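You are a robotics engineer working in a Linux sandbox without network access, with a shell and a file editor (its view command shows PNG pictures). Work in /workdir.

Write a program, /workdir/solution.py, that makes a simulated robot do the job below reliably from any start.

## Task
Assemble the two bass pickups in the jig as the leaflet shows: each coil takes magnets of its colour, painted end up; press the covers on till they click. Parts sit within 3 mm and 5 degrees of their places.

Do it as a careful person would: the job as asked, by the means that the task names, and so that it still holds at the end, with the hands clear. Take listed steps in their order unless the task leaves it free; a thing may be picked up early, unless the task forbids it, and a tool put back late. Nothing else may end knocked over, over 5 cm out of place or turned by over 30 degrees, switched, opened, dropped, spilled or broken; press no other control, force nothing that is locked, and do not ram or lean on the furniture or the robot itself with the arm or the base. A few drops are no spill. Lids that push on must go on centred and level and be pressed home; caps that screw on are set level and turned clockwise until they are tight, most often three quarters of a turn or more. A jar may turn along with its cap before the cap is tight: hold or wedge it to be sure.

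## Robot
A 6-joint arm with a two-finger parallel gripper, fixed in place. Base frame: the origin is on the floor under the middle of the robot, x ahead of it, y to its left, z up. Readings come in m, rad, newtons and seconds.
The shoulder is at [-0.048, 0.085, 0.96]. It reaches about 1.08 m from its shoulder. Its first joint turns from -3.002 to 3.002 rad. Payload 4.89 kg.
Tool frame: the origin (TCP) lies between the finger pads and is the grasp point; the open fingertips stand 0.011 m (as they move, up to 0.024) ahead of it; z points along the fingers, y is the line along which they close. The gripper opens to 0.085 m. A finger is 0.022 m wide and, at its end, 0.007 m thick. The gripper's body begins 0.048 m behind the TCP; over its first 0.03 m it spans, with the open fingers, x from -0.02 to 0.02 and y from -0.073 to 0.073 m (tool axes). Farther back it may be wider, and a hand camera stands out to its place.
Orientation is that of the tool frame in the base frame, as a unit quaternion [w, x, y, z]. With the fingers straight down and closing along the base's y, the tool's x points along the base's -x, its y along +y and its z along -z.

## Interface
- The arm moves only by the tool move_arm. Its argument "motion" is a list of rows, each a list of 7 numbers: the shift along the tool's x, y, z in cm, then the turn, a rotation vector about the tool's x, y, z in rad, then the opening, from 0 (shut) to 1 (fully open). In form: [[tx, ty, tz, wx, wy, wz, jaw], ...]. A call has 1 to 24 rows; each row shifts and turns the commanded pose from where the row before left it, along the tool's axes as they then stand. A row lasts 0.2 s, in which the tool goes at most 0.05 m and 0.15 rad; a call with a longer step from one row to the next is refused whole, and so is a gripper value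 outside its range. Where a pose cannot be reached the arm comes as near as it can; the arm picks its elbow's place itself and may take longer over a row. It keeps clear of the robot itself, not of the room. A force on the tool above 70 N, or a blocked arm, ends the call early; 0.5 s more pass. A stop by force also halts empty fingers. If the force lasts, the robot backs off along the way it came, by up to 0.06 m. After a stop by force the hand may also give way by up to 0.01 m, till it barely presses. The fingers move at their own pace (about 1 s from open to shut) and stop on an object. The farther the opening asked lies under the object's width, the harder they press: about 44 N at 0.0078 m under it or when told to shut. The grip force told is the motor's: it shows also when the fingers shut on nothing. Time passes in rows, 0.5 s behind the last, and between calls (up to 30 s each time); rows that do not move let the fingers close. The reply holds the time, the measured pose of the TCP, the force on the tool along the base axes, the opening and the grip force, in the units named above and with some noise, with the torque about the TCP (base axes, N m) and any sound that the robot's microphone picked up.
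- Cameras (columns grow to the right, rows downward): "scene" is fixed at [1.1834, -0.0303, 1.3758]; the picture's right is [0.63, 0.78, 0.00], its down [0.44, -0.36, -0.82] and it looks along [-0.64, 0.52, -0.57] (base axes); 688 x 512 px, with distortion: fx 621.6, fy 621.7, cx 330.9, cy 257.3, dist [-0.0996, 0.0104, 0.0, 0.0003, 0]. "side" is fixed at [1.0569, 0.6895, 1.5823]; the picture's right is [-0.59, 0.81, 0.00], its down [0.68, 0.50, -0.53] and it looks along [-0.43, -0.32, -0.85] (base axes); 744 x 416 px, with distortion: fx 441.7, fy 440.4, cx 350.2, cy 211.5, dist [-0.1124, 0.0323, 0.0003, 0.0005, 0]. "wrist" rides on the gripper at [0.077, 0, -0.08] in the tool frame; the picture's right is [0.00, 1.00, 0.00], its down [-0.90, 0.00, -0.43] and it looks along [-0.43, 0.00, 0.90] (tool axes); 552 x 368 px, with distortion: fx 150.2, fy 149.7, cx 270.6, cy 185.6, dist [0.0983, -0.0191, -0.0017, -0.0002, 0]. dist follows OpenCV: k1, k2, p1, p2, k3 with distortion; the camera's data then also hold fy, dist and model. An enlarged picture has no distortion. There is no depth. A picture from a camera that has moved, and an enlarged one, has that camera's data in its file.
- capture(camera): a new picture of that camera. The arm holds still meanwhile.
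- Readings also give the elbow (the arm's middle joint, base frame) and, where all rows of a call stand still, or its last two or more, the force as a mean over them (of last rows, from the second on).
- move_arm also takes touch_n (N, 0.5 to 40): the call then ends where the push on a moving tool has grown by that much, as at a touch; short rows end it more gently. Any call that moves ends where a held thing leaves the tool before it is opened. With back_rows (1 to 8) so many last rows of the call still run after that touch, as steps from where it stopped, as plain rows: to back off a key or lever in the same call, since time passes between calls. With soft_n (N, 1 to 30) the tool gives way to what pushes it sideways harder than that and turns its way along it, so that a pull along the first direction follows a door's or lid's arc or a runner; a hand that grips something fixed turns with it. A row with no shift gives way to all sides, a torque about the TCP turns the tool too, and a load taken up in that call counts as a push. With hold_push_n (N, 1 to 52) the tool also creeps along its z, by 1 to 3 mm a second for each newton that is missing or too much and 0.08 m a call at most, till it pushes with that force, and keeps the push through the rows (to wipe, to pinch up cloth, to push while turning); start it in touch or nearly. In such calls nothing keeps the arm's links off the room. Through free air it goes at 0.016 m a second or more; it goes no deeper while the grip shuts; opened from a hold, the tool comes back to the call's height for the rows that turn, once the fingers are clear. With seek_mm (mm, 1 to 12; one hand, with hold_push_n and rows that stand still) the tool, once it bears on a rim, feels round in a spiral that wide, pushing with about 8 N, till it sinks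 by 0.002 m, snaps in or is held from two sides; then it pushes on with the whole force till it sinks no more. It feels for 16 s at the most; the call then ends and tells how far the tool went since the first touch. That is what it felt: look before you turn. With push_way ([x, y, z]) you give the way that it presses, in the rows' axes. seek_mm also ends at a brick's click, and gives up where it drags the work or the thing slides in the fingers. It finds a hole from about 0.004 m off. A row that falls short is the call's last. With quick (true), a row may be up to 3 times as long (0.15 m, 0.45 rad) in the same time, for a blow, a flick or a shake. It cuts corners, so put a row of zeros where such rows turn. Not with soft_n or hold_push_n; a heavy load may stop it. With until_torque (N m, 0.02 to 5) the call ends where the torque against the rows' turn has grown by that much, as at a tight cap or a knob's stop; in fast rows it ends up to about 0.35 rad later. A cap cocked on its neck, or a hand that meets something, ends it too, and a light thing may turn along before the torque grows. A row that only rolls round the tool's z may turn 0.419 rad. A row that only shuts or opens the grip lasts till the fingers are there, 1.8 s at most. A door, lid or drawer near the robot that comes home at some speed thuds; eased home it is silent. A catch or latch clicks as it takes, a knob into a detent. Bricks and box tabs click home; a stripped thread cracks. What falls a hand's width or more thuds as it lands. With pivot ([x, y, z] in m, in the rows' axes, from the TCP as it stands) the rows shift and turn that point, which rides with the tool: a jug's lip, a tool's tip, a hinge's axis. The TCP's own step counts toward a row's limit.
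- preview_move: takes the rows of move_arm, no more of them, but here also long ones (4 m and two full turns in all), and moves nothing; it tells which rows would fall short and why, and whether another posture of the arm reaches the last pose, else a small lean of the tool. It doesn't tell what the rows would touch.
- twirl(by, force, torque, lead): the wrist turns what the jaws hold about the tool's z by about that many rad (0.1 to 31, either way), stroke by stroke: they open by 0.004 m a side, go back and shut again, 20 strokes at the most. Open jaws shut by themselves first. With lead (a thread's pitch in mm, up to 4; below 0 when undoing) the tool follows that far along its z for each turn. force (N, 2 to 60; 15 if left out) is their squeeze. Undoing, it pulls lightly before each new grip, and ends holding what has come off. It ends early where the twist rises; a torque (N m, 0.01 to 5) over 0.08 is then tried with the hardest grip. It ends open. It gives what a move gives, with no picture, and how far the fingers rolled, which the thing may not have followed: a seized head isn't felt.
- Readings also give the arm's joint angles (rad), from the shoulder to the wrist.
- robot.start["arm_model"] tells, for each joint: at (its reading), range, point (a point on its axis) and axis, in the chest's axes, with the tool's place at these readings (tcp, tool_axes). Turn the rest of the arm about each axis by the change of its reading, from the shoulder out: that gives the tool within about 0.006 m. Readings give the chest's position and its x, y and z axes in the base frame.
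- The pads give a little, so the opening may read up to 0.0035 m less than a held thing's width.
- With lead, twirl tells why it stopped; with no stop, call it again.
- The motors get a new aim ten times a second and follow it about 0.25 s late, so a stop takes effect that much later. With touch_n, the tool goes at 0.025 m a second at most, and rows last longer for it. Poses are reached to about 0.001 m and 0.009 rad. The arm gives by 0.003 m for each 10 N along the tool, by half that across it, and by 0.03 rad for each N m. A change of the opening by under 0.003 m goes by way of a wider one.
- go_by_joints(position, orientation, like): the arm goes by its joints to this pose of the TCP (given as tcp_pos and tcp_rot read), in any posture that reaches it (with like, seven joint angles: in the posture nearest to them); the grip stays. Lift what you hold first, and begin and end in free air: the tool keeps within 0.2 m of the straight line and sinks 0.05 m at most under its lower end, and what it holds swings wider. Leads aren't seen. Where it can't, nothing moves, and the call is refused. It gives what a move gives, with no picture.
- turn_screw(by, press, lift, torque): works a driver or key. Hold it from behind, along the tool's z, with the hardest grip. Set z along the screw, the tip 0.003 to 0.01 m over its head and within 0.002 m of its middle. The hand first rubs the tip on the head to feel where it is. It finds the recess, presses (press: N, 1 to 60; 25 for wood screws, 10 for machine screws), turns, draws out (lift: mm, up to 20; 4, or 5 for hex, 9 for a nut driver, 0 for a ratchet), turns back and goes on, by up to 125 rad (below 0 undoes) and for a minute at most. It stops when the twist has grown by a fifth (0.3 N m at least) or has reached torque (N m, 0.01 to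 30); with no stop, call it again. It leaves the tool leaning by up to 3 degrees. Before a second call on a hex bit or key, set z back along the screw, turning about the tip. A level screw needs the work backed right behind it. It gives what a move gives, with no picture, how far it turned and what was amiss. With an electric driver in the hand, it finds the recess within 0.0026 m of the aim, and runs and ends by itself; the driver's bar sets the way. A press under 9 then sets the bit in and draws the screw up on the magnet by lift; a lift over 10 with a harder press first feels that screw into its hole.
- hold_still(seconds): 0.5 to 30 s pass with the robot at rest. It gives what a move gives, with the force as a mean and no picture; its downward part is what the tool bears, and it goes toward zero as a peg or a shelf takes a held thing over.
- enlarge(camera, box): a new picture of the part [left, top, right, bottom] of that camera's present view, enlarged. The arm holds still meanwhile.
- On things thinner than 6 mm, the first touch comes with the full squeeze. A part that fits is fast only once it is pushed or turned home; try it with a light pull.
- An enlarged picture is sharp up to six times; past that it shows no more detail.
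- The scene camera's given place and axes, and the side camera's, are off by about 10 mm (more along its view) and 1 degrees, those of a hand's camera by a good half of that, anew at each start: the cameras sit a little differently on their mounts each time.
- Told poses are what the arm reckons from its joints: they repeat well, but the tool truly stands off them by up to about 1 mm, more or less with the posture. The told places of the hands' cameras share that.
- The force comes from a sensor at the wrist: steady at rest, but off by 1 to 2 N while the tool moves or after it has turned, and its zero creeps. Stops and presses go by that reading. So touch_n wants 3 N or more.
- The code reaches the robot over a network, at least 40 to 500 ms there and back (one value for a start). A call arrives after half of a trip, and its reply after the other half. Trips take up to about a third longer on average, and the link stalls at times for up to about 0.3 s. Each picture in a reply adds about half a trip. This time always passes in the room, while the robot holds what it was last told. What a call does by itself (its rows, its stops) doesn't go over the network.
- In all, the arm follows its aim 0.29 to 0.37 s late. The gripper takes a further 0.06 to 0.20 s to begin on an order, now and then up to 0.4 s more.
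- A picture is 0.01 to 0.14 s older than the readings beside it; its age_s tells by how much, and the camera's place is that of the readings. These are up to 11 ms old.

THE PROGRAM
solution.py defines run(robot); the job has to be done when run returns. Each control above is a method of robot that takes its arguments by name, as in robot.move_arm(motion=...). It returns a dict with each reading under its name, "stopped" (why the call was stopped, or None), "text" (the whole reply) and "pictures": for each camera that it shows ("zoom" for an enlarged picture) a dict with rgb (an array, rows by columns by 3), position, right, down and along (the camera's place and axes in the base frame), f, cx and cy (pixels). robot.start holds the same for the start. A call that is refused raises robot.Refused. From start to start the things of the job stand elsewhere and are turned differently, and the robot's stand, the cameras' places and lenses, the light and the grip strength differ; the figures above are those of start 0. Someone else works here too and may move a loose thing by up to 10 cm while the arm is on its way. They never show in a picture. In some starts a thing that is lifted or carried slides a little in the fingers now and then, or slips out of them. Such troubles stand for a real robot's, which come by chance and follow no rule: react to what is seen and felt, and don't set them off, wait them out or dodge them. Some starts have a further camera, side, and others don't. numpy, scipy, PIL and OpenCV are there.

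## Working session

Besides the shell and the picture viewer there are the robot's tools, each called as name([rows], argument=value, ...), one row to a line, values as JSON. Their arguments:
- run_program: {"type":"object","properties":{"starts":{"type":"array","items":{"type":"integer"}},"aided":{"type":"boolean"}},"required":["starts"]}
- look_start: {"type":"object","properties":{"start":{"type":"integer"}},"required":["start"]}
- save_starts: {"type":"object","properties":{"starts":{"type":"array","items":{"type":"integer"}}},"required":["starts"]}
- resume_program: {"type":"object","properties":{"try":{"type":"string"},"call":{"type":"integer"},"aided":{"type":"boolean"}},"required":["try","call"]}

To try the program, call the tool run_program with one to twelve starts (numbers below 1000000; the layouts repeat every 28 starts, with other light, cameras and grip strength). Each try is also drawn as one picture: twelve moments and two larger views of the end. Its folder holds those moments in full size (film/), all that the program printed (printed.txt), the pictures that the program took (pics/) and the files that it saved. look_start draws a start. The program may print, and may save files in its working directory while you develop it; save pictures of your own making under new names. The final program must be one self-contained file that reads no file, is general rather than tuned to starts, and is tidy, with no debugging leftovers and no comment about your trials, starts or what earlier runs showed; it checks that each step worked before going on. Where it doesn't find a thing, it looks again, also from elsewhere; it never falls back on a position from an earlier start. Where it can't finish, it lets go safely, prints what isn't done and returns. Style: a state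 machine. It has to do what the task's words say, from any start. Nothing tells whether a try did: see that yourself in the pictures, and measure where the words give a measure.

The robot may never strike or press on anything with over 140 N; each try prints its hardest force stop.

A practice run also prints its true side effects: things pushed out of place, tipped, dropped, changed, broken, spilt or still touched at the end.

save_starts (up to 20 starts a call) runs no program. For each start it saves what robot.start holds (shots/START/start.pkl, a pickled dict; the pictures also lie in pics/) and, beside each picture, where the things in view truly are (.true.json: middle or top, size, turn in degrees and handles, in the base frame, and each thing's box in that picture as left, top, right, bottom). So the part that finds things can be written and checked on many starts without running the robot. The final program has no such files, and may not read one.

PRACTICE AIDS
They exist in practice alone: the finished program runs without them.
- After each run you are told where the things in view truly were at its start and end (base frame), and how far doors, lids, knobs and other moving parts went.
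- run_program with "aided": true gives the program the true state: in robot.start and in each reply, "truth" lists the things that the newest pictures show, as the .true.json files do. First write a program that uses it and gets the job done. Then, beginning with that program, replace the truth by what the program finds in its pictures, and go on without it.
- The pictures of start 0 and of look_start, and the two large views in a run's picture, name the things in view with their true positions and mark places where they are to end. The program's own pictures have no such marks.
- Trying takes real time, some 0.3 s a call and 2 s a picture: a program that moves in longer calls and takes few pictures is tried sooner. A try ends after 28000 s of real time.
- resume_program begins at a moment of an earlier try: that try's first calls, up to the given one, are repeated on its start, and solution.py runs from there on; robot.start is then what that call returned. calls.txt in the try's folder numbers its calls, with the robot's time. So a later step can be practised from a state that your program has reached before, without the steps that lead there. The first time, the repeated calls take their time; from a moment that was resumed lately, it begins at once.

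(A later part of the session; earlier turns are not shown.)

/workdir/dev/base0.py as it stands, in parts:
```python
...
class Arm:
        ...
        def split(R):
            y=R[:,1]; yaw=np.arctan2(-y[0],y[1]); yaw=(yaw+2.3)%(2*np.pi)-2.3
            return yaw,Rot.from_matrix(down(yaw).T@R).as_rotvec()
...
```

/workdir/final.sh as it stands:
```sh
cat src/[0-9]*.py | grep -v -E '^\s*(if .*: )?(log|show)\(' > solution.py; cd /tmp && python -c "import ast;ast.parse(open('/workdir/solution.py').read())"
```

run_program(starts=[83,56,74,81,72,68], aided=true)

```text
start 83: the program ran to its end; ended at 55 s after 38 calls; force stops 0; side effects: none; picture: runs/029_start83/film.png
truly, at the start (base frame, m): red pickup coil middle [0.506, 0.364, 0.748], turned 85.0 degrees; red pole magnet middle [0.681, 0.326, 0.75], turned -9.0 degrees; red pole magnet middle [0.558, 0.289, 0.75], turned -130.0 degrees; red pole magnet middle [0.662, 0.434, 0.75], turned 64.0 degrees; red pole magnet middle [0.771, 0.424, 0.75], turned 14.0 degrees; blue pickup coil middle [0.445, 0.563, 0.748], turned 107.0 degrees; blue pole magnet middle [0.629, 0.416, 0.75], turned 81.0 degrees; blue pole magnet middle [0.642, 0.367, 0.75], turned 13.0 degrees; blue pole magnet middle [0.668, 0.655, 0.745], turned 26.0 degrees; blue pole magnet middle [0.581, 0.386, 0.75], turned -89.0 degrees; black pickup cover middle [0.388, 0.427, 0.748], turned 24.0 degrees; cream pickup cover middle [0.401, 0.288, 0.748], turned 50.0 degrees; leaflet middle [0.589, 0.801, 0.873], turned -5.0 degrees
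truly, at the end (base frame, m): red pickup coil middle [0.506, 0.364, 0.748], turned 85.0 degrees; red pole magnet middle [0.681, 0.326, 0.75], turned -9.0 degrees; red pole magnet middle [0.558, 0.289, 0.75], turned -130.0 degrees; red pole magnet middle [0.662, 0.434, 0.75], turned 64.0 degrees; red pole magnet middle [0.771, 0.424, 0.75], turned 14.0 degrees; blue pickup coil middle [0.445, 0.563, 0.748], turned 107.0 degrees; blue pole magnet middle [0.629, 0.416, 0.75], turned 81.0 degrees; blue pole magnet middle [0.642, 0.367, 0.75], turned 13.0 degrees; blue pole magnet middle [0.668, 0.655, 0.745], turned 26.0 degrees; blue pole magnet middle [0.581, 0.386, 0.75], turned -89.0 degrees; black pickup cover middle [0.388, 0.427, 0.748], turned 24.0 degrees; cream pickup cover middle [0.401, 0.288, 0.748], turned 50.0 degrees; leaflet middle [0.589, 0.801, 0.873], turned -5.0 degrees; magnet rack middle [0.7, 0.56, 0.744], turned 25.0 degrees; scrap tray middle [0.86, 0.535, 0.754], turned 0.0 degrees; spare gear wheel middle [0.755, 0.335, 0.744], turned 180.0 degrees

start 56: the program ran to its end; ended at 55 s after 38 calls; force stops 0; side effects: none; picture: runs/029_start56/film.png
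truly, at the start (base frame, m): red pickup coil middle [0.671, 0.325, 0.748], turned 157.0 degrees; red pole magnet middle [0.747, 0.618, 0.75], turned 152.0 degrees; red pole magnet middle [0.879, 0.451, 0.75], turned -27.0 degrees; red pole magnet middle [0.58, 0.339, 0.75], turned 134.0 degrees; red pole magnet middle [0.6, 0.625, 0.75], turned 160.0 degrees; blue pickup coil middle [0.519, 0.614, 0.748], turned 177.0 degrees; blue pole magnet middle [0.634, 0.427, 0.75], turned -19.0 degrees; blue pole magnet middle [0.562, 0.529, 0.75], turned 76.0 degrees; blue pole magnet middle [0.737, 0.659, 0.75], turned -38.0 degrees; blue pole magnet middle [0.757, 0.333, 0.75], turned 64.0 degrees; black pickup cover middle [0.49, 0.405, 0.748], turned -180.0 degrees; cream pickup cover middle [0.523, 0.3, 0.748], turned 6.0 degrees
truly, at the end (base frame, m): red pickup coil middle [0.671, 0.325, 0.748], turned 157.0 degrees; red pole magnet middle [0.747, 0.618, 0.75], turned 152.0 degrees; red pole magnet middle [0.879, 0.451, 0.75], turned -27.0 degrees; red pole magnet middle [0.58, 0.339, 0.75], turned 134.0 degrees; red pole magnet middle [0.6, 0.625, 0.75], turned 160.0 degrees; blue pickup coil middle [0.519, 0.614, 0.748], turned 177.0 degrees; blue pole magnet middle [0.634, 0.427, 0.75], turned -19.0 degrees; blue pole magnet middle [0.562, 0.529, 0.75], turned 76.0 degrees; blue pole magnet middle [0.737, 0.659, 0.75], turned -38.0 degrees; blue pole magnet middle [0.757, 0.333, 0.75], turned 64.0 degrees; black pickup cover middle [0.49, 0.405, 0.748], turned -180.0 degrees; cream pickup cover middle [0.523, 0.3, 0.748], turned 6.0 degrees; leaflet middle [0.672, 0.797, 0.873], turned 6.0 degrees; magnet rack middle [0.81, 0.505, 0.744], turned 0.0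 degrees; scrap tray middle [0.96, 0.535, 0.754], turned 0.0 degrees; spare gear wheel middle [0.855, 0.335, 0.744], turned 180.0 degrees

start 74: the program ran to its end; ended at 55 s after 38 calls; force stops 0; side effects: none; picture: runs/029_start74/film.png
truly, at the start (base frame, m): red pickup coil middle [0.694, 0.357, 0.748], turned -5.0 degrees; red pole magnet middle [0.694, 0.312, 0.75], turned 175.0 degrees; red pole magnet middle [0.61, 0.391, 0.75], turned 65.0 degrees; red pole magnet middle [0.749, 0.65, 0.75], turned 28.0 degrees; red pole magnet middle [0.561, 0.411, 0.75], turned -70.0 degrees; blue pickup coil middle [0.467, 0.619, 0.748], turned -25.0 degrees; blue pole magnet middle [0.51, 0.48, 0.75], turned 3.0 degrees; blue pole magnet middle [0.562, 0.642, 0.75], turned -127.0 degrees; blue pole magnet middle [0.622, 0.652, 0.75], turned 149.0 degrees; blue pole magnet middle [0.87, 0.637, 0.75], turned 35.0 degrees; black pickup cover middle [0.466, 0.45, 0.748], turned 79.0 degrees; cream pickup cover middle [0.527, 0.301, 0.748], turned -133.0 degrees
truly, at the end (base frame, m): red pickup coil middle [0.694, 0.357, 0.748], turned -5.0 degrees; red pole magnet middle [0.694, 0.312, 0.75], turned 175.0 degrees; red pole magnet middle [0.61, 0.391, 0.75], turned 65.0 degrees; red pole magnet middle [0.749, 0.65, 0.75], turned 28.0 degrees; red pole magnet middle [0.561, 0.411, 0.75], turned -70.0 degrees; blue pickup coil middle [0.467, 0.619, 0.748], turned -25.0 degrees; blue pole magnet middle [0.51, 0.48, 0.75], turned 3.0 degrees; blue pole magnet middle [0.562, 0.642, 0.75], turned -127.0 degrees; blue pole magnet middle [0.622, 0.652, 0.75], turned 149.0 degrees; blue pole magnet middle [0.87, 0.637, 0.75],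 turned 35.0 degrees; black pickup cover middle [0.466, 0.45, 0.748], turned 79.0 degrees; cream pickup cover middle [0.527, 0.301, 0.748], turned -133.0 degrees; leaflet middle [0.626, 0.783, 0.873], turned -1.0 degrees; magnet rack middle [0.76, 0.505, 0.744], turned 0.0 degrees; scrap tray middle [0.91, 0.535, 0.754], turned 0.0 degrees; spare gear wheel middle [0.805, 0.335, 0.744], turned 180.0 degrees

start 81: the program ran to its end; ended at 56 s after 38 calls; force stops 0; side effects: none; picture: runs/029_start81/film.png
truly, at the start (base frame, m): red pickup coil middle [0.504, 0.477, 0.748], turned 91.0 degrees; red pole magnet middle [0.542, 0.258, 0.75], turned -179.0 degrees; red pole magnet middle [0.881, 0.602, 0.75], turned 38.0 degrees; red pole magnet middle [0.72, 0.23, 0.75], turned -53.0 degrees; red pole magnet middle [0.82, 0.56, 0.75], turned 16.0 degrees; blue pickup coil middle [0.447, 0.344, 0.748], turned -7.0 degrees; blue pole magnet middle [0.575, 0.309, 0.75], turned 119.0 degrees; blue pole magnet middle [0.624, 0.312, 0.75], turned -18.0 degrees; blue pole magnet middle [0.755, 0.588, 0.75], turned 5.0 degrees; blue pole magnet middle [0.66, 0.583, 0.75], turned -154.0 degrees; black pickup cover middle [0.428, 0.543, 0.748], turned 58.0 degrees; cream pickup cover middle [0.719, 0.322, 0.748], turned 2.0 degrees; magnet rack middle [0.76, 0.455, 0.744], turned 0.0 degrees; spare gear wheel middle [0.805, 0.285, 0.744], turned 180.0 degrees
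truly, at the end (base frame, m): red pickup coil middle [0.504, 0.477, 0.748], turned 91.0 degrees; red pole magnet middle [0.542, 0.258, 0.75], turned -179.0 degrees; red pole magnet middle [0.881, 0.602, 0.75], turned 38.0 degrees; red pole magnet middle [0.72, 0.23, 0.75], turned -53.0 degrees; red pole magnet middle [0.82, 0.56, 0.75], turned 16.0 degrees; blue pickup coil middle [0.447, 0.344, 0.748], turned -7.0 degrees; blue pole magnet middle [0.575, 0.309, 0.75], turned 119.0 degrees; blue pole magnet middle [0.624, 0.312, 0.75], turned -18.0 degrees; blue pole magnet middle [0.755, 0.588, 0.75], turned 5.0 degrees; blue pole magnet middle [0.66, 0.583, 0.75], turned -154.0 degrees; black pickup cover middle [0.428, 0.543, 0.748], turned 58.0 degrees; cream pickup cover middle [0.719, 0.322, 0.748], turned 2.0 degrees; leaflet middle [0.64, 0.731, 0.873], turned 7.0 degrees; magnet rack middle [0.76, 0.455, 0.744], turned 0.0 degrees; scrap tray middle [0.91, 0.485, 0.754], turned 0.0 degrees; spare gear wheel middle [0.805, 0.285, 0.744], turned 180.0 degrees

start 72: the program ran to its end; ended at 63 s after 38 calls; force stops 0; side effects: none; picture: runs/029_start72/film.png
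truly, at the start (base frame, m): red pickup coil middle [0.541, 0.527, 0.748], turned -83.0 degrees; red pole magnet middle [0.747, 0.404, 0.75], turned 149.0 degrees; red pole magnet middle [0.852, 0.427, 0.752], turned 35.0 degrees; red pole magnet middle [0.661, 0.356, 0.75], turned -114.0 degrees; red pole magnet middle [0.628, 0.551, 0.75], turned -19.0 degrees; blue pickup coil middle [0.48, 0.446, 0.748], turned 96.0 degrees; blue pole magnet middle [0.774, 0.255, 0.75], turned -172.0 degrees; blue pole magnet middle [0.706, 0.355, 0.75], turned -16.0 degrees; blue pole magnet middle [0.795, 0.361, 0.75], turned -60.0 degrees; blue pole magnet middle [0.712, 0.554, 0.75], turned -9.0 degrees; black pickup cover middle [0.59, 0.329, 0.748], turned -148.0 degrees; cream pickup cover middle [0.703, 0.29, 0.748], turned -152.0 degrees
truly, at the end (base frame, m): red pickup coil middle [0.541, 0.527, 0.748], turned -83.0 degrees; red pole magnet middle [0.747, 0.404, 0.75], turned 149.0 degrees; red pole magnet middle [0.852, 0.427, 0.752], turned 35.0 degrees; red pole magnet middle [0.661, 0.356, 0.75], turned -114.0 degrees; red pole magnet middle [0.628, 0.551, 0.75], turned -19.0 degrees; blue pickup coil middle [0.48, 0.446, 0.748], turned 96.0 degrees; blue pole magnet middle [0.774, 0.255, 0.75], turned -172.0 degrees; blue pole magnet middle [0.706, 0.355, 0.75], turned -16.0 degrees; blue pole magnet middle [0.795, 0.361, 0.75], turned -60.0 degrees; blue pole magnet middle [0.712, 0.554, 0.75], turned -9.0 degrees; black pickup cover middle [0.59, 0.329, 0.748], turned -148.0 degrees; cream pickup cover middle [0.703, 0.29, 0.748], turned -152.0 degrees; leaflet middle [0.728, 0.731, 0.873], turned -10.0 degrees; magnet rack middle [0.823, 0.487,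 0.744], turned 6.0 degrees; scrap tray middle [0.96, 0.485, 0.754], turned 0.0 degrees; spare gear wheel middle [0.855, 0.285, 0.744], turned 180.0 degrees

start 68: the program ran to its end; ended at 54 s after 38 calls; force stops 0; side effects: none; picture: runs/029_start68/film.png
truly, at the start (base frame, m): red pickup coil middle [0.41, 0.531, 0.748], turned -97.0 degrees; red pole magnet middle [0.734, 0.397, 0.75], turned -174.0 degrees; red pole magnet middle [0.352, 0.567, 0.75], turned 21.0 degrees; red pole magnet middle [0.45, 0.612, 0.75], turned -19.0 degrees; red pole magnet middle [0.467, 0.52, 0.75], turned 42.0 degrees; blue pickup coil middle [0.508, 0.408, 0.748], turned -164.0 degrees; blue pole magnet middle [0.635, 0.389, 0.75], turned 170.0 degrees; blue pole magnet middle [0.659, 0.354, 0.75], turned -119.0 degrees; blue pole magnet middle [0.657, 0.458, 0.75], turned -78.0 degrees; blue pole magnet middle [0.679, 0.396, 0.75], turned -80.0 degrees; black pickup cover middle [0.401, 0.294, 0.748], turned 175.0 degrees; cream pickup cover middle [0.528, 0.316, 0.748], turned 91.0 degrees; spare gear wheel middle [0.755, 0.335, 0.744], turned -180.0 degrees
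truly, at the end (base frame, m): red pickup coil middle [0.41, 0.531, 0.748], turned -97.0 degrees; red pole magnet middle [0.734, 0.397, 0.75], turned -174.0 degrees; red pole magnet middle [0.352, 0.567, 0.75], turned 21.0 degrees; red pole magnet middle [0.45, 0.612, 0.75], turned -19.0 degrees; red pole magnet middle [0.467, 0.52, 0.75], turned 42.0 degrees; blue pickup coil middle [0.508, 0.408, 0.748], turned -164.0 degrees; blue pole magnet middle [0.635, 0.389, 0.75], turned 170.0 degrees; blue pole magnet middle [0.659, 0.354, 0.75], turned -119.0 degrees; blue pole magnet middle [0.657, 0.458, 0.75], turned -78.0 degrees; blue pole magnet middle [0.679, 0.396, 0.75], turned -80.0 degrees; black pickup cover middle [0.401, 0.294, 0.748], turned 175.0 degrees; cream pickup cover middle [0.528, 0.316, 0.748], turned 91.0 degrees; leaflet middle [0.6, 0.788, 0.873], turned 7.0 degrees; magnet rack middle [0.71, 0.505, 0.744], turned 0.0 degrees; scrap tray middle [0.86, 0.535, 0.754], turned 0.0 degrees; spare gear wheel middle [0.755, 0.335, 0.744], turned -180.0 degrees
```

```bash
cd /workdir && for d in runs/029_*; do echo $d $(grep -c survey $d/log.txt) $(grep plan $d/log.txt | awk '{printf "%s/%s ", $(NF-1), $NF}'); done; python -c "
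import cv2,glob,numpy as np
m=[cv2.resize(cv2.imread(f),None,fx=2,fy=2,interpolation=0) for f in sorted(glob.glob('runs/029_*/terrain.png'))]
cv2.imwrite('/tmp/m.png',np.vstack([np.hstack(m[:3]),np.hstack(m[3:])]))"
```

```text
runs/029_start56 1 1.00/35 1.00/1 1.00/2 0.99/1 0.86/0 0.92/0 0.90/42 0.94/0 0.98/14 1.00/29 1.00/0 1.00/38
runs/029_start68 1 1.00/8 0.99/0 0.99/1 1.00/0 0.95/1 0.96/0 0.97/0 0.97/0 1.00/0 1.00/0 1.00/21 1.00/0
runs/029_start72 1 0.98/0 1.00/0 0.99/1 1.00/1 1.00/0 1.00/7 1.00/0 1.00/0 0.99/23 0.97/24 1.00/0 1.00/1 0.63/0
runs/029_start74 1 0.94/36 1.00/1 0.98/0 1.00/1 0.93/1 0.96/136 0.93/42 1.00/87 1.00/0 1.00/0 1.00/69 1.00/0
runs/029_start81 1 0.97/1 1.00/0 1.00/1 1.00/2 0.98/0 0.98/0 1.00/35 1.00/28 1.00/0 1.00/22 1.00/73 1.00/0
runs/029_start83 1 1.00/0 1.00/0 1.00/1 1.00/1 0.96/0 1.00/0 0.96/0 0.91/169 1.00/0 1.00/0 1.00/7 1.00/0
```

View /tmp/m.png

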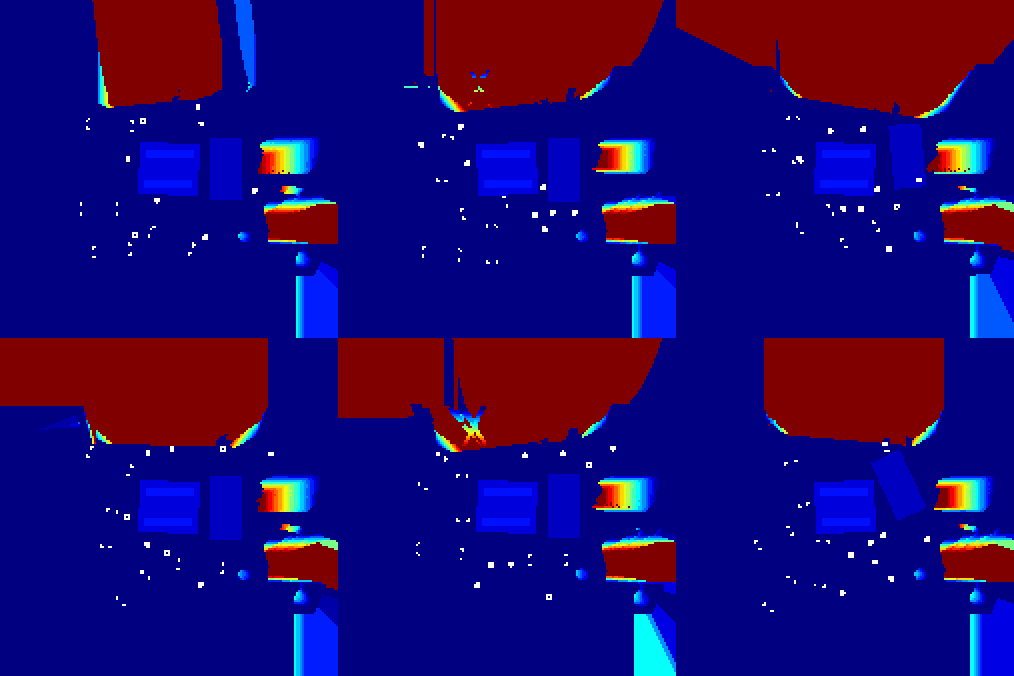

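```bash
cd /workdir && for d in runs/028_*; do echo "$d snaps $(grep -c "'heard': 'snap'" $d/log.txt)"; done; awk '/choose cream/{f=1} f' runs/028_start56/log.txt | cut -c1-130 | head -20; grep -h -B6 -A3 SEEK runs/028_start68/log.txt | cut -c1-150
```

```text
runs/028_start56 snaps 2
runs/028_start57 snaps 2
runs/028_start58 snaps 2
runs/028_start59 snaps 2
runs/028_start68 snaps 2
runs/028_start72 snaps 2
runs/028_start74 snaps 2
runs/028_start77 snaps 2
runs/028_start81 snaps 2
runs/028_start83 snaps 2
[261] choose cream cover [522.73 299.91 747.42] cost 1.47 yaw 0.10 lean [ 0.01 -0.86] upright False 37.30
[265]   again [('upright', 0.96)]
[265]   shows 0.97
[265]   shows 0.96
[265] examine [ 0.32 -0.41  0.48] foot 0.45 tilt 0.01 0.96
[268] grasp 26.40 30.10 [-0.2  0.3 -0.2] held [ 0.25  0.   28.9 ]
[270]  inhand [ 0.16  0.05 -0.03] [-0.   -0.06  0.18] 0.86 26.40
[273]  settled [ 0.16  0.14 15.26] [-0.1  0.1 -0.3]
[274]  down False [0.26 0.24 0.86] 0.86
[275]    >> {'heard': 'snap'}
[275]  push -0.04 [-2.3 -1.4  9.6]
[279]  touch 0.41
[280]  pressed 20 0.21 snap
[283]   review red coil [-0.17  0.39  0.41] 1.00
[283]   review cream cover [-0.07 -0.6   0.46] 0.92
[283] choose black cover [490.48 405.02 748.12] cost 1.57 yaw 0.00 lean [-0.09 -0.7 ] upright False 37.30
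[287]   again [('upright', 0.99)]
[287]   shows 0.97
[287]   shows 1.00
[287] examine [-0.1  -0.25 -0.6 ] foot 0.21 tilt 0.00 0.99
[152] grasp 9.20 44.80 [-0.2 -0.2  0.3] held [-0.03  0.   34.81]
[154]  inhand [-0.06 -0.03  0.16] [-0.05  0.1  -0.  ] 0.82 9.20
[156]  settled [ 0.19 -0.19 15.71] [0.1 0.5 0.6]
[157]  down True [ 0.49  0.31 12.61] 7.59
[158]  push 7.19 [-2.2 -2.5  9.7]
[159]    >> {'stopped': 'stopped in row 5: it sank and bears again, or is held from two sides; the commanded pose is now the measured one', 'the tool 
[159]  SEEK -1.41 [-0.11 -0.73  3.62] [0.8 1.9 0.9]
[163]  touch 0.32
[164]  pressed 8 0.32 
[167]   review blue coil [ 0.11 -0.25  0.39] 1.00
```

```bash
cd /workdir && rm -rf runs/02[0-6]_*/data.pkl; sh final.sh; python dev/lint.py; wc -l solution.py; grep -n -E "log\(|show\(|open\(|truth|pickle|start [0-9]" solution.py | grep -v np.log; md5sum solution.py
```

```text
foreign attrs ['CELL', 'RADIUS', 'Refused', '__name__', 'as_matrix', 'as_rotvec', 'capture', 'enlarge', 'fun', 'inv', 'move_arm', 'norm', 'solve', 'x']
1653 solution.py
2d558701774541fd1e15752a1bc8a318  solution.py
```

run_program(starts=[60,61,62,63,64,65,66,67,69,70,71,111])

```text
start 60: the program ran to its end; ended at 524 s after 303 calls; force stops 0; side effects: none; picture: runs/030_start60/film.png
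truly, at the start (base frame, m): red pickup coil middle [0.522, 0.439, 0.748], turned 100.0 degrees; red pole magnet middle [0.737, 0.272, 0.75], turned 157.0 degrees; red pole magnet middle [0.699, 0.23, 0.75], turned 81.0 degrees; red pole magnet middle [0.726, 0.526, 0.75], turned -80.0 degrees; red pole magnet middle [0.695, 0.305, 0.75], turned 5.0 degrees; blue pickup coil middle [0.526, 0.217, 0.748], turned -168.0 degrees; blue pole magnet middle [0.835, 0.534, 0.75], turned -117.0 degrees; blue pole magnet middle [0.471, 0.529, 0.75], turned 145.0 degrees; blue pole magnet middle [0.573, 0.507, 0.75], turned 105.0 degrees; blue pole magnet middle [0.651, 0.238, 0.75], turned -67.0 degrees; black pickup cover middle [0.495, 0.286, 0.748], turned -1.0 degrees; cream pickup cover middle [0.769, 0.211, 0.748], turned -21.0 degrees
truly, at the end (base frame, m): red pickup coil middle [0.665, 0.369, 0.768], turned 180.0 degrees; red pole magnet middle [0.655, 0.369, 0.772], turned -113.0 degrees; red pole magnet middle [0.674, 0.369, 0.772], turned 79.0 degrees; red pole magnet middle [0.693, 0.369, 0.772], turned -169.0 degrees; red pole magnet middle [0.636, 0.369, 0.772], turned -79.0 degrees; blue pickup coil middle [0.665, 0.441, 0.768], turned 180.0 degrees; blue pole magnet middle [0.675, 0.441, 0.772], turned 169.0 degrees; blue pole magnet middle [0.693, 0.441, 0.772], turned -135.0 degrees; blue pole magnet middle [0.655, 0.441, 0.772], turned 10.0 degrees; blue pole magnet middle [0.636, 0.441, 0.772], turned 24.0 degrees; black pickup cover middle [0.665, 0.369, 0.771], turned 0.0 degrees; cream pickup cover middle [0.665, 0.441, 0.771], turned 0.0 degrees; leaflet middle [0.661, 0.69, 0.873], turned 7.0 degrees; magnet rack middle [0.81, 0.405, 0.744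], turned 0.0 degrees; scrap tray middle [0.96, 0.435, 0.754], turned 0.0 degrees; spare gear wheel middle [0.855, 0.235, 0.744], turned 180.0 degrees
Both pickups are assembled.

start 61: the program ran to its end; ended at 643 s after 307 calls; force stops 0; side effects: none; picture: runs/030_start61/film.png
truly, at the start (base frame, m): red pickup coil middle [0.485, 0.424, 0.748], turned 98.0 degrees; red pole magnet middle [0.655, 0.196, 0.75], turned -117.0 degrees; red pole magnet middle [0.782, 0.284, 0.75], turned 178.0 degrees; red pole magnet middle [0.553, 0.221, 0.75], turned -117.0 degrees; red pole magnet middle [0.638, 0.25, 0.75], turned 59.0 degrees; blue pickup coil middle [0.414, 0.482, 0.748], turned 91.0 degrees; blue pole magnet middle [0.73, 0.554, 0.75], turned 118.0 degrees; blue pole magnet middle [0.684, 0.501, 0.75], turned 92.0 degrees; blue pole magnet middle [0.827, 0.342, 0.75], turned 152.0 degrees; blue pole magnet middle [0.587, 0.289, 0.75], turned -164.0 degrees; black pickup cover middle [0.448, 0.281, 0.748], turned 1.0 degrees; cream pickup cover middle [0.717, 0.261, 0.748], turned 50.0 degrees
truly, at the end (base frame, m): red pickup coil middle [0.615, 0.369, 0.768], turned -180.0 degrees; red pole magnet middle [0.624, 0.369, 0.772], turned 144.0 degrees; red pole magnet middle [0.643, 0.369, 0.772], turned 144.0 degrees; red pole magnet middle [0.605, 0.369, 0.772], turned 144.0 degrees; red pole magnet middle [0.586, 0.369, 0.772], turned -36.0 degrees; blue pickup coil middle [0.615, 0.441, 0.768], turned 180.0 degrees; blue pole magnet middle [0.643, 0.441, 0.772], turned 37.0 degrees; blue pole magnet middle [0.605, 0.441, 0.772], turned 5.0 degrees; blue pole magnet middle [0.624, 0.441, 0.772], turned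 80.0 degrees; blue pole magnet middle [0.586, 0.441, 0.772], turned 100.0 degrees; black pickup cover middle [0.615, 0.369, 0.771], turned 0.0 degrees; cream pickup cover middle [0.615, 0.441, 0.771], turned 0.0 degrees; leaflet middle [0.664, 0.675, 0.873], turned -1.0 degrees; magnet rack middle [0.76, 0.405, 0.744], turned 0.0 degrees; scrap tray middle [0.91, 0.435, 0.754], turned 0.0 degrees; spare gear wheel middle [0.805, 0.235, 0.744], turned 180.0 degrees
Both pickups are assembled.

start 62: the program ran to its end; ended at 612 s after 322 calls; force stops 0; side effects: none; picture: runs/030_start62/film.png
truly, at the start (base frame, m): red pickup coil middle [0.417, 0.584, 0.748], turned -171.0 degrees; red pole magnet middle [0.251, 0.376, 0.75], turned 178.0 degrees; red pole magnet middle [0.267, 0.596, 0.75], turned -101.0 degrees; red pole magnet middle [0.601, 0.562, 0.75], turned -125.0 degrees; red pole magnet middle [0.518, 0.585, 0.75], turned 115.0 degrees; blue pickup coil middle [0.389, 0.241, 0.748], turned -169.0 degrees; blue pole magnet middle [0.267, 0.448, 0.75], turned 48.0 degrees; blue pole magnet middle [0.363, 0.492, 0.75], turned 48.0 degrees; blue pole magnet middle [0.692, 0.558, 0.75], turned -61.0 degrees; blue pole magnet middle [0.532, 0.298, 0.75], turned 46.0 degrees; black pickup cover middle [0.293, 0.497, 0.748], turned -5.0 degrees; cream pickup cover middle [0.408, 0.355, 0.748], turned 12.0 degrees; spare gear wheel middle [0.655, 0.285, 0.744], turned 180.0 degrees; magnet rack middle [0.61, 0.455, 0.744], turned 0.0 degrees
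truly, at the end (base frame, m): red pickup coil middle [0.465, 0.419, 0.768], turned 180.0 degrees; red pole magnet middle [0.456, 0.419, 0.772], turned 84.0 degrees; red pole magnet middle [0.437, 0.419, 0.772], turned 169.0 degrees; red pole magnet middle [0.475, 0.419, 0.772], turned 148.0 degrees; red pole magnet middle [0.494, 0.419, 0.772], turned 30.0 degrees; blue pickup coil middle [0.465, 0.491, 0.768], turned 180.0 degrees; blue pole magnet middle [0.437, 0.491, 0.772], turned -38.0 degrees; blue pole magnet middle [0.475, 0.491, 0.772], turned 69.0 degrees; blue pole magnet middle [0.494, 0.491, 0.772], turned -146.0 degrees; blue pole magnet middle [0.456, 0.491, 0.772], turned -42.0 degrees; black pickup cover middle [0.465, 0.419, 0.771], turned 0.0 degrees; cream pickup cover middle [0.465, 0.491, 0.771], turned 0.0 degrees; leaflet middle [0.534, 0.726, 0.873], turned 0.0 degrees; magnet rack middle [0.61, 0.455, 0.744], turned 0.0 degrees; scrap tray middle [0.76, 0.485, 0.754], turned 0.0 degrees; spare gear wheel middle [0.655, 0.285, 0.744], turned 180.0 degrees
Both pickups are assembled.

start 63: the program ran to its end; ended at 657 s after 313 calls; force stops 0; side effects: none; picture: runs/030_start63/film.png
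truly, at the start (base frame, m): red pickup coil middle [0.292, 0.464, 0.748], turned 122.0 degrees; red pole magnet middle [0.608, 0.26, 0.75], turned 121.0 degrees; red pole magnet middle [0.434, 0.544, 0.75], turned 138.0 degrees; red pole magnet middle [0.674, 0.383, 0.75], turned 132.0 degrees; red pole magnet middle [0.531, 0.361, 0.75], turned 173.0 degrees; blue pickup coil middle [0.374, 0.312, 0.748], turned 16.0 degrees; blue pole magnet middle [0.536, 0.559, 0.75], turned 55.0 degrees; blue pole magnet middle [0.652, 0.574, 0.75], turned 77.0 degrees; blue pole magnet middle [0.736, 0.588, 0.75], turned 91.0 degrees; blue pole magnet middle [0.617, 0.311, 0.75], turned -13.0 degrees; black pickup cover middle [0.266, 0.312, 0.748], turned -73.0 degrees; cream pickup cover middle [0.519, 0.27, 0.748], turned -51.0 degrees; spare gear wheel middle [0.655, 0.285, 0.744], turned 180.0 degrees; magnet rack middle [0.61, 0.455, 0.744], turned 0.0 degrees; thumb nut middle [0.779, 0.293, 0.818], turned 180.0 degrees; thumb nut middle [0.779, 0.347, 0.818], turned 180.0 degrees
truly, at the end (base frame, m): red pickup coil middle [0.465, 0.419, 0.768], turned 180.0 degrees; red pole magnet middle [0.437, 0.419, 0.772], turned 34.0 degrees; red pole magnet middle [0.494, 0.419, 0.772], turned 54.0 degrees; red pole magnet middle [0.475, 0.419, 0.772], turned -146.0 degrees; red pole magnet middle [0.456, 0.418, 0.772], turned 79.0 degrees; blue pickup coil middle [0.465, 0.491, 0.768], turned 0.0 degrees; blue pole magnet middle [0.475, 0.491, 0.772], turned -32.0 degrees; blue pole magnet middle [0.494, 0.49, 0.772], turned -12.0 degrees; blue pole magnet middle [0.456, 0.491, 0.772], turned 146.0 degrees; blue pole magnet middle [0.437, 0.491, 0.772], turned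 -102.0 degrees; black pickup cover middle [0.465, 0.419, 0.771], turned 0.0 degrees; cream pickup cover middle [0.465, 0.491, 0.771], turned 0.0 degrees; leaflet middle [0.469, 0.712, 0.873], turned -1.0 degrees; magnet rack middle [0.61, 0.455, 0.744], turned 0.0 degrees; scrap tray middle [0.76, 0.485, 0.754], turned 0.0 degrees; spare gear wheel middle [0.655, 0.285, 0.744], turned 180.0 degrees
Both pickups are assembled.

start 64: the program ran to its end; ended at 679 s after 352 calls; force stops 0; side effects: none; picture: runs/030_start64/film.png
truly, at the start (base frame, m): red pickup coil middle [0.499, 0.451, 0.748], turned -57.0 degrees; red pole magnet middle [0.763, 0.324, 0.75], turned -173.0 degrees; red pole magnet middle [0.491, 0.576, 0.75], turned -121.0 degrees; red pole magnet middle [0.807, 0.612, 0.75], turned -142.0 degrees; red pole magnet middle [0.705, 0.36, 0.75], turned -63.0 degrees; blue pickup coil middle [0.417, 0.48, 0.748], turned 90.0 degrees; blue pole magnet middle [0.534, 0.337, 0.75], turned -94.0 degrees; blue pole magnet middle [0.801, 0.396, 0.75], turned 94.0 degrees; blue pole magnet middle [0.748, 0.643, 0.75], turned -114.0 degrees; blue pole magnet middle [0.722, 0.311, 0.75], turned 43.0 degrees; black pickup cover middle [0.521, 0.291, 0.748], turned 174.0 degrees; cream pickup cover middle [0.419, 0.304, 0.748], turned 80.0 degrees
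truly, at the end (base frame, m): red pickup coil middle [0.615, 0.469, 0.768], turned 0.0 degrees; red pole magnet middle [0.587, 0.469, 0.772], turned 103.0 degrees; red pole magnet middle [0.625, 0.469, 0.772], turned 146.0 degrees; red pole magnet middle [0.644, 0.469, 0.772], turned 168.0 degrees; red pole magnet middle [0.606, 0.469, 0.772], turned -146.0 degrees; blue pickup coil middle [0.615, 0.541, 0.768], turned 180.0 degrees; blue pole magnet middle [0.587, 0.541, 0.772], turned -14.0 degrees; blue pole magnet middle [0.625, 0.541, 0.772], turned 57.0 degrees; blue pole magnet middle [0.644, 0.541, 0.772], turned 170.0 degrees; blue pole magnet middle [0.606, 0.541, 0.772], turned -49.0 degrees; black pickup cover middle [0.615, 0.469, 0.771], turned -180.0 degrees; cream pickup cover middle [0.615, 0.541, 0.771], turned 0.0 degrees; leaflet middle [0.652, 0.777, 0.873], turned -2.0 degrees; magnet rack middle [0.76, 0.505, 0.744], turned 0.0 degrees; scrap tray middle [0.91, 0.535, 0.754], turned 0.0 degrees; spare gear wheel middle [0.805, 0.335, 0.744], turned 180.0 degrees
carry: stopped in row 18: the held thing left the tool; the commanded pose is now the measured one
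Both pickups are assembled.

start 65: the program ran to its end; ended at 647 s after 299 calls; force stops 0; side effects: none; picture: runs/030_start65/film.png
truly, at the start (base frame, m): red pickup coil middle [0.444, 0.438, 0.748], turned -171.0 degrees; red pole magnet middle [0.644, 0.577, 0.75], turned 178.0 degrees; red pole magnet middle [0.74, 0.569, 0.75], turned 126.0 degrees; red pole magnet middle [0.698, 0.22, 0.75], turned -112.0 degrees; red pole magnet middle [0.822, 0.522, 0.75], turned -60.0 degrees; blue pickup coil middle [0.577, 0.345, 0.748], turned -3.0 degrees; blue pole magnet middle [0.519, 0.247, 0.75], turned 138.0 degrees; blue pole magnet middle [0.679, 0.555, 0.75], turned -148.0 degrees; blue pole magnet middle [0.749, 0.263, 0.75], turned -35.0 degrees; blue pole magnet middle [0.695, 0.385, 0.75], turned 21.0 degrees; black pickup cover middle [0.456, 0.282, 0.748], turned -62.0 degrees; cream pickup cover middle [0.6, 0.257, 0.748], turned -137.0 degrees; leaflet middle [0.659, 0.741, 0.873], turned -9.0 degrees
truly, at the end (base frame, m): red pickup coil middle [0.615, 0.419, 0.768], turned -180.0 degrees; red pole magnet middle [0.625, 0.419, 0.772], turned 102.0 degrees; red pole magnet middle [0.644, 0.419, 0.772], turned -147.0 degrees; red pole magnet middle [0.587, 0.419, 0.772], turned -21.0 degrees; red pole magnet middle [0.605, 0.419, 0.772], turned -55.0 degrees; blue pickup coil middle [0.615, 0.491, 0.768], turned 0.0 degrees; blue pole magnet middle [0.605, 0.491, 0.772], turned 85.0 degrees; blue pole magnet middle [0.643, 0.491, 0.772], turned -55.0 degrees; blue pole magnet middle [0.586, 0.491, 0.772], turned 54.0 degrees; blue pole magnet middle [0.625, 0.491, 0.772], turned 74.0 degrees; black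 pickup cover middle [0.615, 0.419, 0.771], turned 0.0 degrees; cream pickup cover middle [0.615, 0.491, 0.771], turned 180.0 degrees; leaflet middle [0.659, 0.741, 0.873], turned -9.0 degrees; magnet rack middle [0.76, 0.455, 0.744], turned 0.0 degrees; scrap tray middle [0.91, 0.485, 0.754], turned 0.0 degrees; spare gear wheel middle [0.805, 0.285, 0.744], turned 180.0 degrees
Both pickups are assembled.

start 66: the program ran to its end; ended at 703 s after 314 calls; force stops 0; side effects: none; picture: runs/030_start66/film.png
truly, at the start (base frame, m): red pickup coil middle [0.405, 0.382, 0.748], turned 42.0 degrees; red pole magnet middle [0.576, 0.283, 0.75], turned -17.0 degrees; red pole magnet middle [0.784, 0.485, 0.75], turned 148.0 degrees; red pole magnet middle [0.604, 0.27, 0.75], turned 52.0 degrees; red pole magnet middle [0.707, 0.522, 0.75], turned 174.0 degrees; blue pickup coil middle [0.416, 0.493, 0.748], turned -172.0 degrees; blue pole magnet middle [0.414, 0.263, 0.75], turned 153.0 degrees; blue pole magnet middle [0.758, 0.287, 0.75], turned -44.0 degrees; blue pole magnet middle [0.609, 0.301, 0.75], turned -176.0 degrees; blue pole magnet middle [0.411, 0.311, 0.75], turned -2.0 degrees; black pickup cover middle [0.58, 0.194, 0.748], turned -112.0 degrees; cream pickup cover middle [0.451, 0.18, 0.748], turned 4.0 degrees; spare gear wheel middle [0.755, 0.235, 0.744], turned 180.0 degrees; thumb nut middle [0.879, 0.243, 0.818], turned 180.0 degrees; stripped gear wheel middle [0.879, 0.243, 0.805], turned 180.0 degrees; thumb nut middle [0.879, 0.297, 0.818], turned 180.0 degrees
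truly, at the end (base frame, m): red pickup coil middle [0.565, 0.369, 0.768], turned 0.0 degrees; red pole magnet middle [0.537, 0.369, 0.772], turned 40.0 degrees; red pole magnet middle [0.594, 0.369, 0.772], turned 169.0 degrees; red pole magnet middle [0.556, 0.369, 0.772], turned -34.0 degrees; red pole magnet middle [0.575, 0.369, 0.772], turned 78.0 degrees; blue pickup coil middle [0.565, 0.441, 0.768], turned 180.0 degrees; blue pole magnet middle [0.556, 0.441, 0.772], turned 55.0 degrees; blue pole magnet middle [0.593, 0.441, 0.772], turned 99.0 degrees; blue pole magnet middle [0.575, 0.44, 0.772], turned 103.0 degrees; blue pole magnet middle [0.537, 0.441, 0.772], turned -95.0 degrees; black pickup cover middle [0.565, 0.369, 0.771], turned 180.0 degrees; cream pickup cover middle [0.565, 0.441, 0.771], turned 0.0 degrees; magnet rack middle [0.71, 0.405, 0.744], turned 0.0 degrees; leaflet middle [0.661, 0.685, 0.873], turned 8.0 degrees; scrap tray middle [0.86, 0.435, 0.754], turned 0.0 degrees; spare gear wheel middle [0.755, 0.235, 0.744], turned 180.0 degrees
Both pickups are assembled.

start 67: the program ran to its end; ended at 767 s after 346 calls; force stops 0; side effects: none; picture: runs/030_start67/film.png
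truly, at the start (base frame, m): red pickup coil middle [0.354, 0.439, 0.748], turned -177.0 degrees; red pole magnet middle [0.615, 0.623, 0.75], turned -140.0 degrees; red pole magnet middle [0.391, 0.502, 0.75], turned -89.0 degrees; red pole magnet middle [0.584, 0.388, 0.75], turned 154.0 degrees; red pole magnet middle [0.625, 0.34, 0.75], turned -49.0 degrees; blue pickup coil middle [0.322, 0.588, 0.748], turned -111.0 degrees; blue pole magnet middle [0.676, 0.37, 0.75], turned -118.0 degrees; blue pole magnet middle [0.371, 0.387, 0.75], turned 8.0 degrees; blue pole magnet middle [0.647, 0.388, 0.75], turned 68.0 degrees; blue pole magnet middle [0.62, 0.417, 0.75], turned -3.0 degrees; black pickup cover middle [0.391, 0.308, 0.748], turned 112.0 degrees; cream pickup cover middle [0.502, 0.32, 0.748], turned 108.0 degrees; leaflet middle [0.568, 0.774, 0.873], turned -4.0 degrees
truly, at the end (base frame, m): red pickup coil middle [0.515, 0.469, 0.768], turned -180.0 degrees; red pole magnet middle [0.544, 0.469, 0.772], turned -58.0 degrees; red pole magnet middle [0.487, 0.469, 0.772], turned -177.0 degrees; red pole magnet middle [0.525, 0.469, 0.772], turned -122.0 degrees; red pole magnet middle [0.506, 0.469, 0.772], turned -145.0 degrees; blue pickup coil middle [0.515, 0.541, 0.768], turned -180.0 degrees; blue pole magnet middle [0.487, 0.541, 0.772], turned -124.0 degrees; blue pole magnet middle [0.506, 0.541, 0.772], turned -79.0 degrees; blue pole magnet middle [0.525, 0.541, 0.772], turned 159.0 degrees; blue pole magnet middle [0.544, 0.541, 0.772], turned -5.0 degrees; black pickup cover middle [0.515, 0.469, 0.771], turned 180.0 degrees; cream pickup cover middle [0.515, 0.541, 0.771], turned -180.0 degrees; leaflet middle [0.568,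 0.774, 0.873], turned -4.0 degrees; magnet rack middle [0.66, 0.505, 0.744], turned 0.0 degrees; scrap tray middle [0.81, 0.535, 0.754], turned 0.0 degrees; spare gear wheel middle [0.705, 0.335, 0.744], turned 180.0 degrees
examine: the red coil is not where it was
Both pickups are assembled.

start 69: the program ran to its end; ended at 598 s after 320 calls; force stops 0; side effects: none; picture: runs/030_start69/film.png
truly, at the start (base frame, m): red pickup coil middle [0.45, 0.448, 0.748], turned 91.0 degrees; red pole magnet middle [0.669, 0.211, 0.75], turned -174.0 degrees; red pole magnet middle [0.612, 0.532, 0.75], turned 112.0 degrees; red pole magnet middle [0.625, 0.191, 0.75], turned -133.0 degrees; red pole magnet middle [0.781, 0.313, 0.75], turned 18.0 degrees; blue pickup coil middle [0.376, 0.419, 0.748], turned 86.0 degrees; blue pole magnet middle [0.789, 0.356, 0.75], turned 121.0 degrees; blue pole magnet middle [0.596, 0.275, 0.75], turned 110.0 degrees; blue pole magnet middle [0.655, 0.252, 0.75], turned 132.0 degrees; blue pole magnet middle [0.509, 0.314, 0.75], turned -5.0 degrees; black pickup cover middle [0.407, 0.289, 0.748], turned 179.0 degrees; cream pickup cover middle [0.464, 0.213, 0.748], turned -25.0 degrees; spare gear wheel middle [0.755, 0.235, 0.744], turned -180.0 degrees; thumb nut middle [0.879, 0.243, 0.818], turned 180.0 degrees; stripped gear wheel middle [0.879, 0.243, 0.805], turned 180.0 degrees
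truly, at the end (base frame, m): red pickup coil middle [0.565, 0.369, 0.768], turned -180.0 degrees; red pole magnet middle [0.536, 0.369, 0.772], turned -77.0 degrees; red pole magnet middle [0.593, 0.369, 0.772], turned -161.0 degrees; red pole magnet middle [0.556, 0.369, 0.772], turned 140.0 degrees; red pole magnet middle [0.575, 0.369, 0.772], turned 12.0 degrees; blue pickup coil middle [0.565, 0.441, 0.768], turned 0.0 degrees; blue pole magnet middle [0.593, 0.441, 0.772], turned 57.0 degrees; blue pole magnet middle [0.574, 0.441, 0.772], turned -166.0 degrees; blue pole magnet middle [0.536, 0.441, 0.772], turned -146.0 degrees; blue pole magnet middle [0.555, 0.441, 0.772], turned 79.0 degrees; black pickup cover middle [0.565, 0.369, 0.771], turned -180.0 degrees; cream pickup cover middle [0.565, 0.441, 0.771], turned 0.0 degrees; leaflet middle [0.582, 0.657, 0.873], turned 0.0 degrees; magnet rack middle [0.71, 0.405, 0.744], turned 0.0 degrees; scrap tray middle [0.86, 0.435, 0.754], turned 0.0 degrees; spare gear wheel middle [0.755, 0.235, 0.744], turned -180.0 degrees
Both pickups are assembled.

start 70: the program ran to its end; ended at 555 s after 314 calls; force stops 0; side effects: none; picture: runs/030_start70/film.png
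truly, at the start (base frame, m): red pickup coil middle [0.394, 0.272, 0.748], turned -156.0 degrees; red pole magnet middle [0.396, 0.555, 0.75], turned -36.0 degrees; red pole magnet middle [0.453, 0.33, 0.75], turned 103.0 degrees; red pole magnet middle [0.595, 0.577, 0.75], turned -145.0 degrees; red pole magnet middle [0.644, 0.357, 0.75], turned 178.0 degrees; blue pickup coil middle [0.334, 0.518, 0.748], turned 109.0 degrees; blue pole magnet middle [0.415, 0.519, 0.75], turned 110.0 degrees; blue pole magnet middle [0.719, 0.425, 0.75], turned -108.0 degrees; blue pole magnet middle [0.704, 0.249, 0.75], turned 153.0 degrees; blue pole magnet middle [0.568, 0.362, 0.75], turned 65.0 degrees; black pickup cover middle [0.485, 0.58, 0.748], turned 10.0 degrees; cream pickup cover middle [0.606, 0.271, 0.748], turned 42.0 degrees; thumb nut middle [0.829, 0.293, 0.818], turned 180.0 degrees; nylon thrust washer middle [0.829, 0.293, 0.812], turned -180.0 degrees; stripped gear wheel middle [0.829, 0.293, 0.805], turned 180.0 degrees; spare gear wheel middle [0.705, 0.285, 0.744], turned 180.0 degrees
truly, at the end (base frame, m): red pickup coil middle [0.515, 0.419, 0.768], turned -180.0 degrees; red pole magnet middle [0.524, 0.419, 0.772], turned -123.0 degrees; red pole magnet middle [0.486, 0.419, 0.772], turned 11.0 degrees; red pole magnet middle [0.543, 0.419, 0.772], turned -57.0 degrees; red pole magnet middle [0.505, 0.419, 0.772], turned 85.0 degrees; blue pickup coil middle [0.515, 0.491, 0.768], turned -180.0 degrees; blue pole magnet middle [0.524, 0.491, 0.772], turned -164.0 degrees; blue pole magnet middle [0.544, 0.491, 0.772], turned -146.0 degrees; blue pole magnet middle [0.486, 0.491, 0.772], turned -123.0 degrees; blue pole magnet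 middle [0.506, 0.491, 0.772], turned 148.0 degrees; black pickup cover middle [0.515, 0.419, 0.771], turned 0.0 degrees; cream pickup cover middle [0.515, 0.491, 0.771], turned 0.0 degrees; leaflet middle [0.526, 0.732, 0.873], turned 1.0 degrees; magnet rack middle [0.677, 0.47, 0.744], turned -11.0 degrees; scrap tray middle [0.81, 0.485, 0.754], turned 0.0 degrees; spare gear wheel middle [0.705, 0.285, 0.744], turned 180.0 degrees
Both pickups are assembled.

start 71: the program ran to its end; ended at 518 s after 304 calls; force stops 0; side effects: none; picture: runs/030_start71/film.png
truly, at the start (base frame, m): red pickup coil middle [0.506, 0.486, 0.748], turned 36.0 degrees; red pole magnet middle [0.863, 0.534, 0.75], turned -48.0 degrees; red pole magnet middle [0.589, 0.319, 0.75], turned -36.0 degrees; red pole magnet middle [0.554, 0.313, 0.75], turned 117.0 degrees; red pole magnet middle [0.696, 0.292, 0.75], turned 175.0 degrees; blue pickup coil middle [0.477, 0.349, 0.748], turned -92.0 degrees; blue pole magnet middle [0.639, 0.242, 0.75], turned -122.0 degrees; blue pole magnet middle [0.699, 0.545, 0.75], turned 82.0 degrees; blue pole magnet middle [0.605, 0.271, 0.75], turned -15.0 degrees; blue pole magnet middle [0.674, 0.212, 0.75], turned 88.0 degrees; black pickup cover middle [0.518, 0.213, 0.748], turned -82.0 degrees; cream pickup cover middle [0.77, 0.232, 0.748], turned -7.0 degrees; leaflet middle [0.665, 0.696, 0.873], turned -6.0 degrees; magnet rack middle [0.81, 0.405, 0.744], turned 0.0 degrees
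truly, at the end (base frame, m): red pickup coil middle [0.665, 0.369, 0.768], turned 0.0 degrees; red pole magnet middle [0.694, 0.369, 0.772], turned -124.0 degrees; red pole magnet middle [0.675, 0.369, 0.772], turned 56.0 degrees; red pole magnet middle [0.656, 0.369, 0.772], turned 55.0 degrees; red pole magnet middle [0.637, 0.369, 0.772], turned -101.0 degrees; blue pickup coil middle [0.665, 0.441, 0.768], turned 180.0 degrees; blue pole magnet middle [0.636, 0.441, 0.772], turned -34.0 degrees; blue pole magnet middle [0.694, 0.441, 0.772], turned 169.0 degrees; blue pole magnet middle [0.675, 0.441, 0.772], turned -101.0 degrees; blue pole magnet middle [0.656, 0.441, 0.772], turned -4.0 degrees; black pickup cover middle [0.665, 0.369, 0.771], turned 0.0 degrees; cream pickup cover middle [0.665, 0.441, 0.771], turned 0.0 degrees; leaflet middle [0.665, 0.696, 0.873], turned -6.0 degrees; magnet rack middle [0.81, 0.405, 0.744], turned 0.0 degrees; scrap tray middle [0.96, 0.435, 0.754], turned 0.0 degrees; spare gear wheel middle [0.855, 0.235, 0.744], turned 180.0 degrees
Both pickups are assembled.

start 111: the program ran to its end; ended at 688 s after 375 calls; force stops 0; side effects: none; picture: runs/030_start111/film.png
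truly, at the start (base frame, m): red pickup coil middle [0.506, 0.364, 0.748], turned 85.0 degrees; red pole magnet middle [0.681, 0.326, 0.75], turned -9.0 degrees; red pole magnet middle [0.558, 0.289, 0.75], turned -130.0 degrees; red pole magnet middle [0.662, 0.434, 0.75], turned 64.0 degrees; red pole magnet middle [0.771, 0.424, 0.75], turned 14.0 degrees; blue pickup coil middle [0.445, 0.563, 0.748], turned 107.0 degrees; blue pole magnet middle [0.629, 0.416, 0.75], turned 81.0 degrees; blue pole magnet middle [0.642, 0.367, 0.75], turned 13.0 degrees; blue pole magnet middle [0.668, 0.655, 0.745], turned 26.0 degrees; blue pole magnet middle [0.581, 0.386, 0.75], turned -89.0 degrees; black pickup cover middle [0.388, 0.427, 0.748], turned 24.0 degrees; cream pickup cover middle [0.401, 0.288, 0.748], turned 50.0 degrees
truly, at the end (base frame, m): red pickup coil middle [0.565, 0.469, 0.768], turned 0.0 degrees; red pole magnet middle [0.537, 0.469, 0.772], turned -101.0 degrees; red pole magnet middle [0.575, 0.469, 0.772], turned -125.0 degrees; red pole magnet middle [0.555, 0.469, 0.772], turned 145.0 degrees; red pole magnet middle [0.594, 0.469, 0.772], turned 11.0 degrees; blue pickup coil middle [0.565, 0.541, 0.768], turned -180.0 degrees; blue pole magnet middle [0.556, 0.541, 0.772], turned 169.0 degrees; blue pole magnet middle [0.575, 0.541, 0.772], turned 101.0 degrees; blue pole magnet middle [0.594, 0.541, 0.772], turned 85.0 degrees; blue pole magnet middle [0.537, 0.541, 0.772], turned 2.0 degrees; black pickup cover middle [0.565, 0.469, 0.771], turned 0.0 degrees; cream pickup cover middle [0.565, 0.541, 0.771], turned 0.0 degrees; magnet rack middle [0.7, 0.56, 0.744], turned 25.0 degrees; leaflet middle [0.589, 0.801, 0.873],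 turned -5.0 degrees; scrap tray middle [0.86, 0.535, 0.754], turned 0.0 degrees; spare gear wheel middle [0.755, 0.335, 0.744], turned 180.0 degrees
Both pickups are assembled.
```

```bash
cd /workdir && for d in runs/030_*; do echo "== $d"; cut -c1-110 $d/printed.txt | head -12; done
```

```text
== runs/030_start111
Both pickups are assembled.
== runs/030_start60
Both pickups are assembled.
== runs/030_start61
Both pickups are assembled.
== runs/030_start62
Both pickups are assembled.
== runs/030_start63
Both pickups are assembled.
== runs/030_start64
carry: stopped in row 18: the held thing left the tool; the commanded pose is now the measured one
Both pickups are assembled.
== runs/030_start65
Both pickups are assembled.
== runs/030_start66
Both pickups are assembled.
== runs/030_start67
examine: the red coil is not where it was
Both pickups are assembled.
== runs/030_start69
Both pickups are assembled.
== runs/030_start70
Both pickups are assembled.
== runs/030_start71
Both pickups are assembled.
```

```bash
cd /workdir && cp solution.py dev/good_030.py && cat > dev/ends.py <<'E'
import cv2,glob,sys,numpy as np
ims=[]
for d in sorted(sum((glob.glob(f'/workdir/runs/{r}_*') for r in sys.argv[1:]),[])):
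    f=sorted(glob.glob(d+'/pics/*zoom*.png')+glob.glob(d+'/pics/*zoom*.jpg'))[-1]
    im=cv2.resize(cv2.imread(f),(300,202),interpolation=cv2.INTER_AREA)
    cv2.putText(im,d.split('start')[-1],(4,18),0,.6,(0,255,255),2); ims.append(im)
while len(ims)%4: ims.append(ims[0]*0)
cv2.imwrite('/tmp/m.png',np.vstack([np.hstack(ims[k:k+4]) for k in range(0,len(ims),4)]))
E
ls runs/030_start60/pics | tail -3; python dev/ends.py 030
```

```text
327_zoom.png
344_zoom.json
344_zoom.png
```

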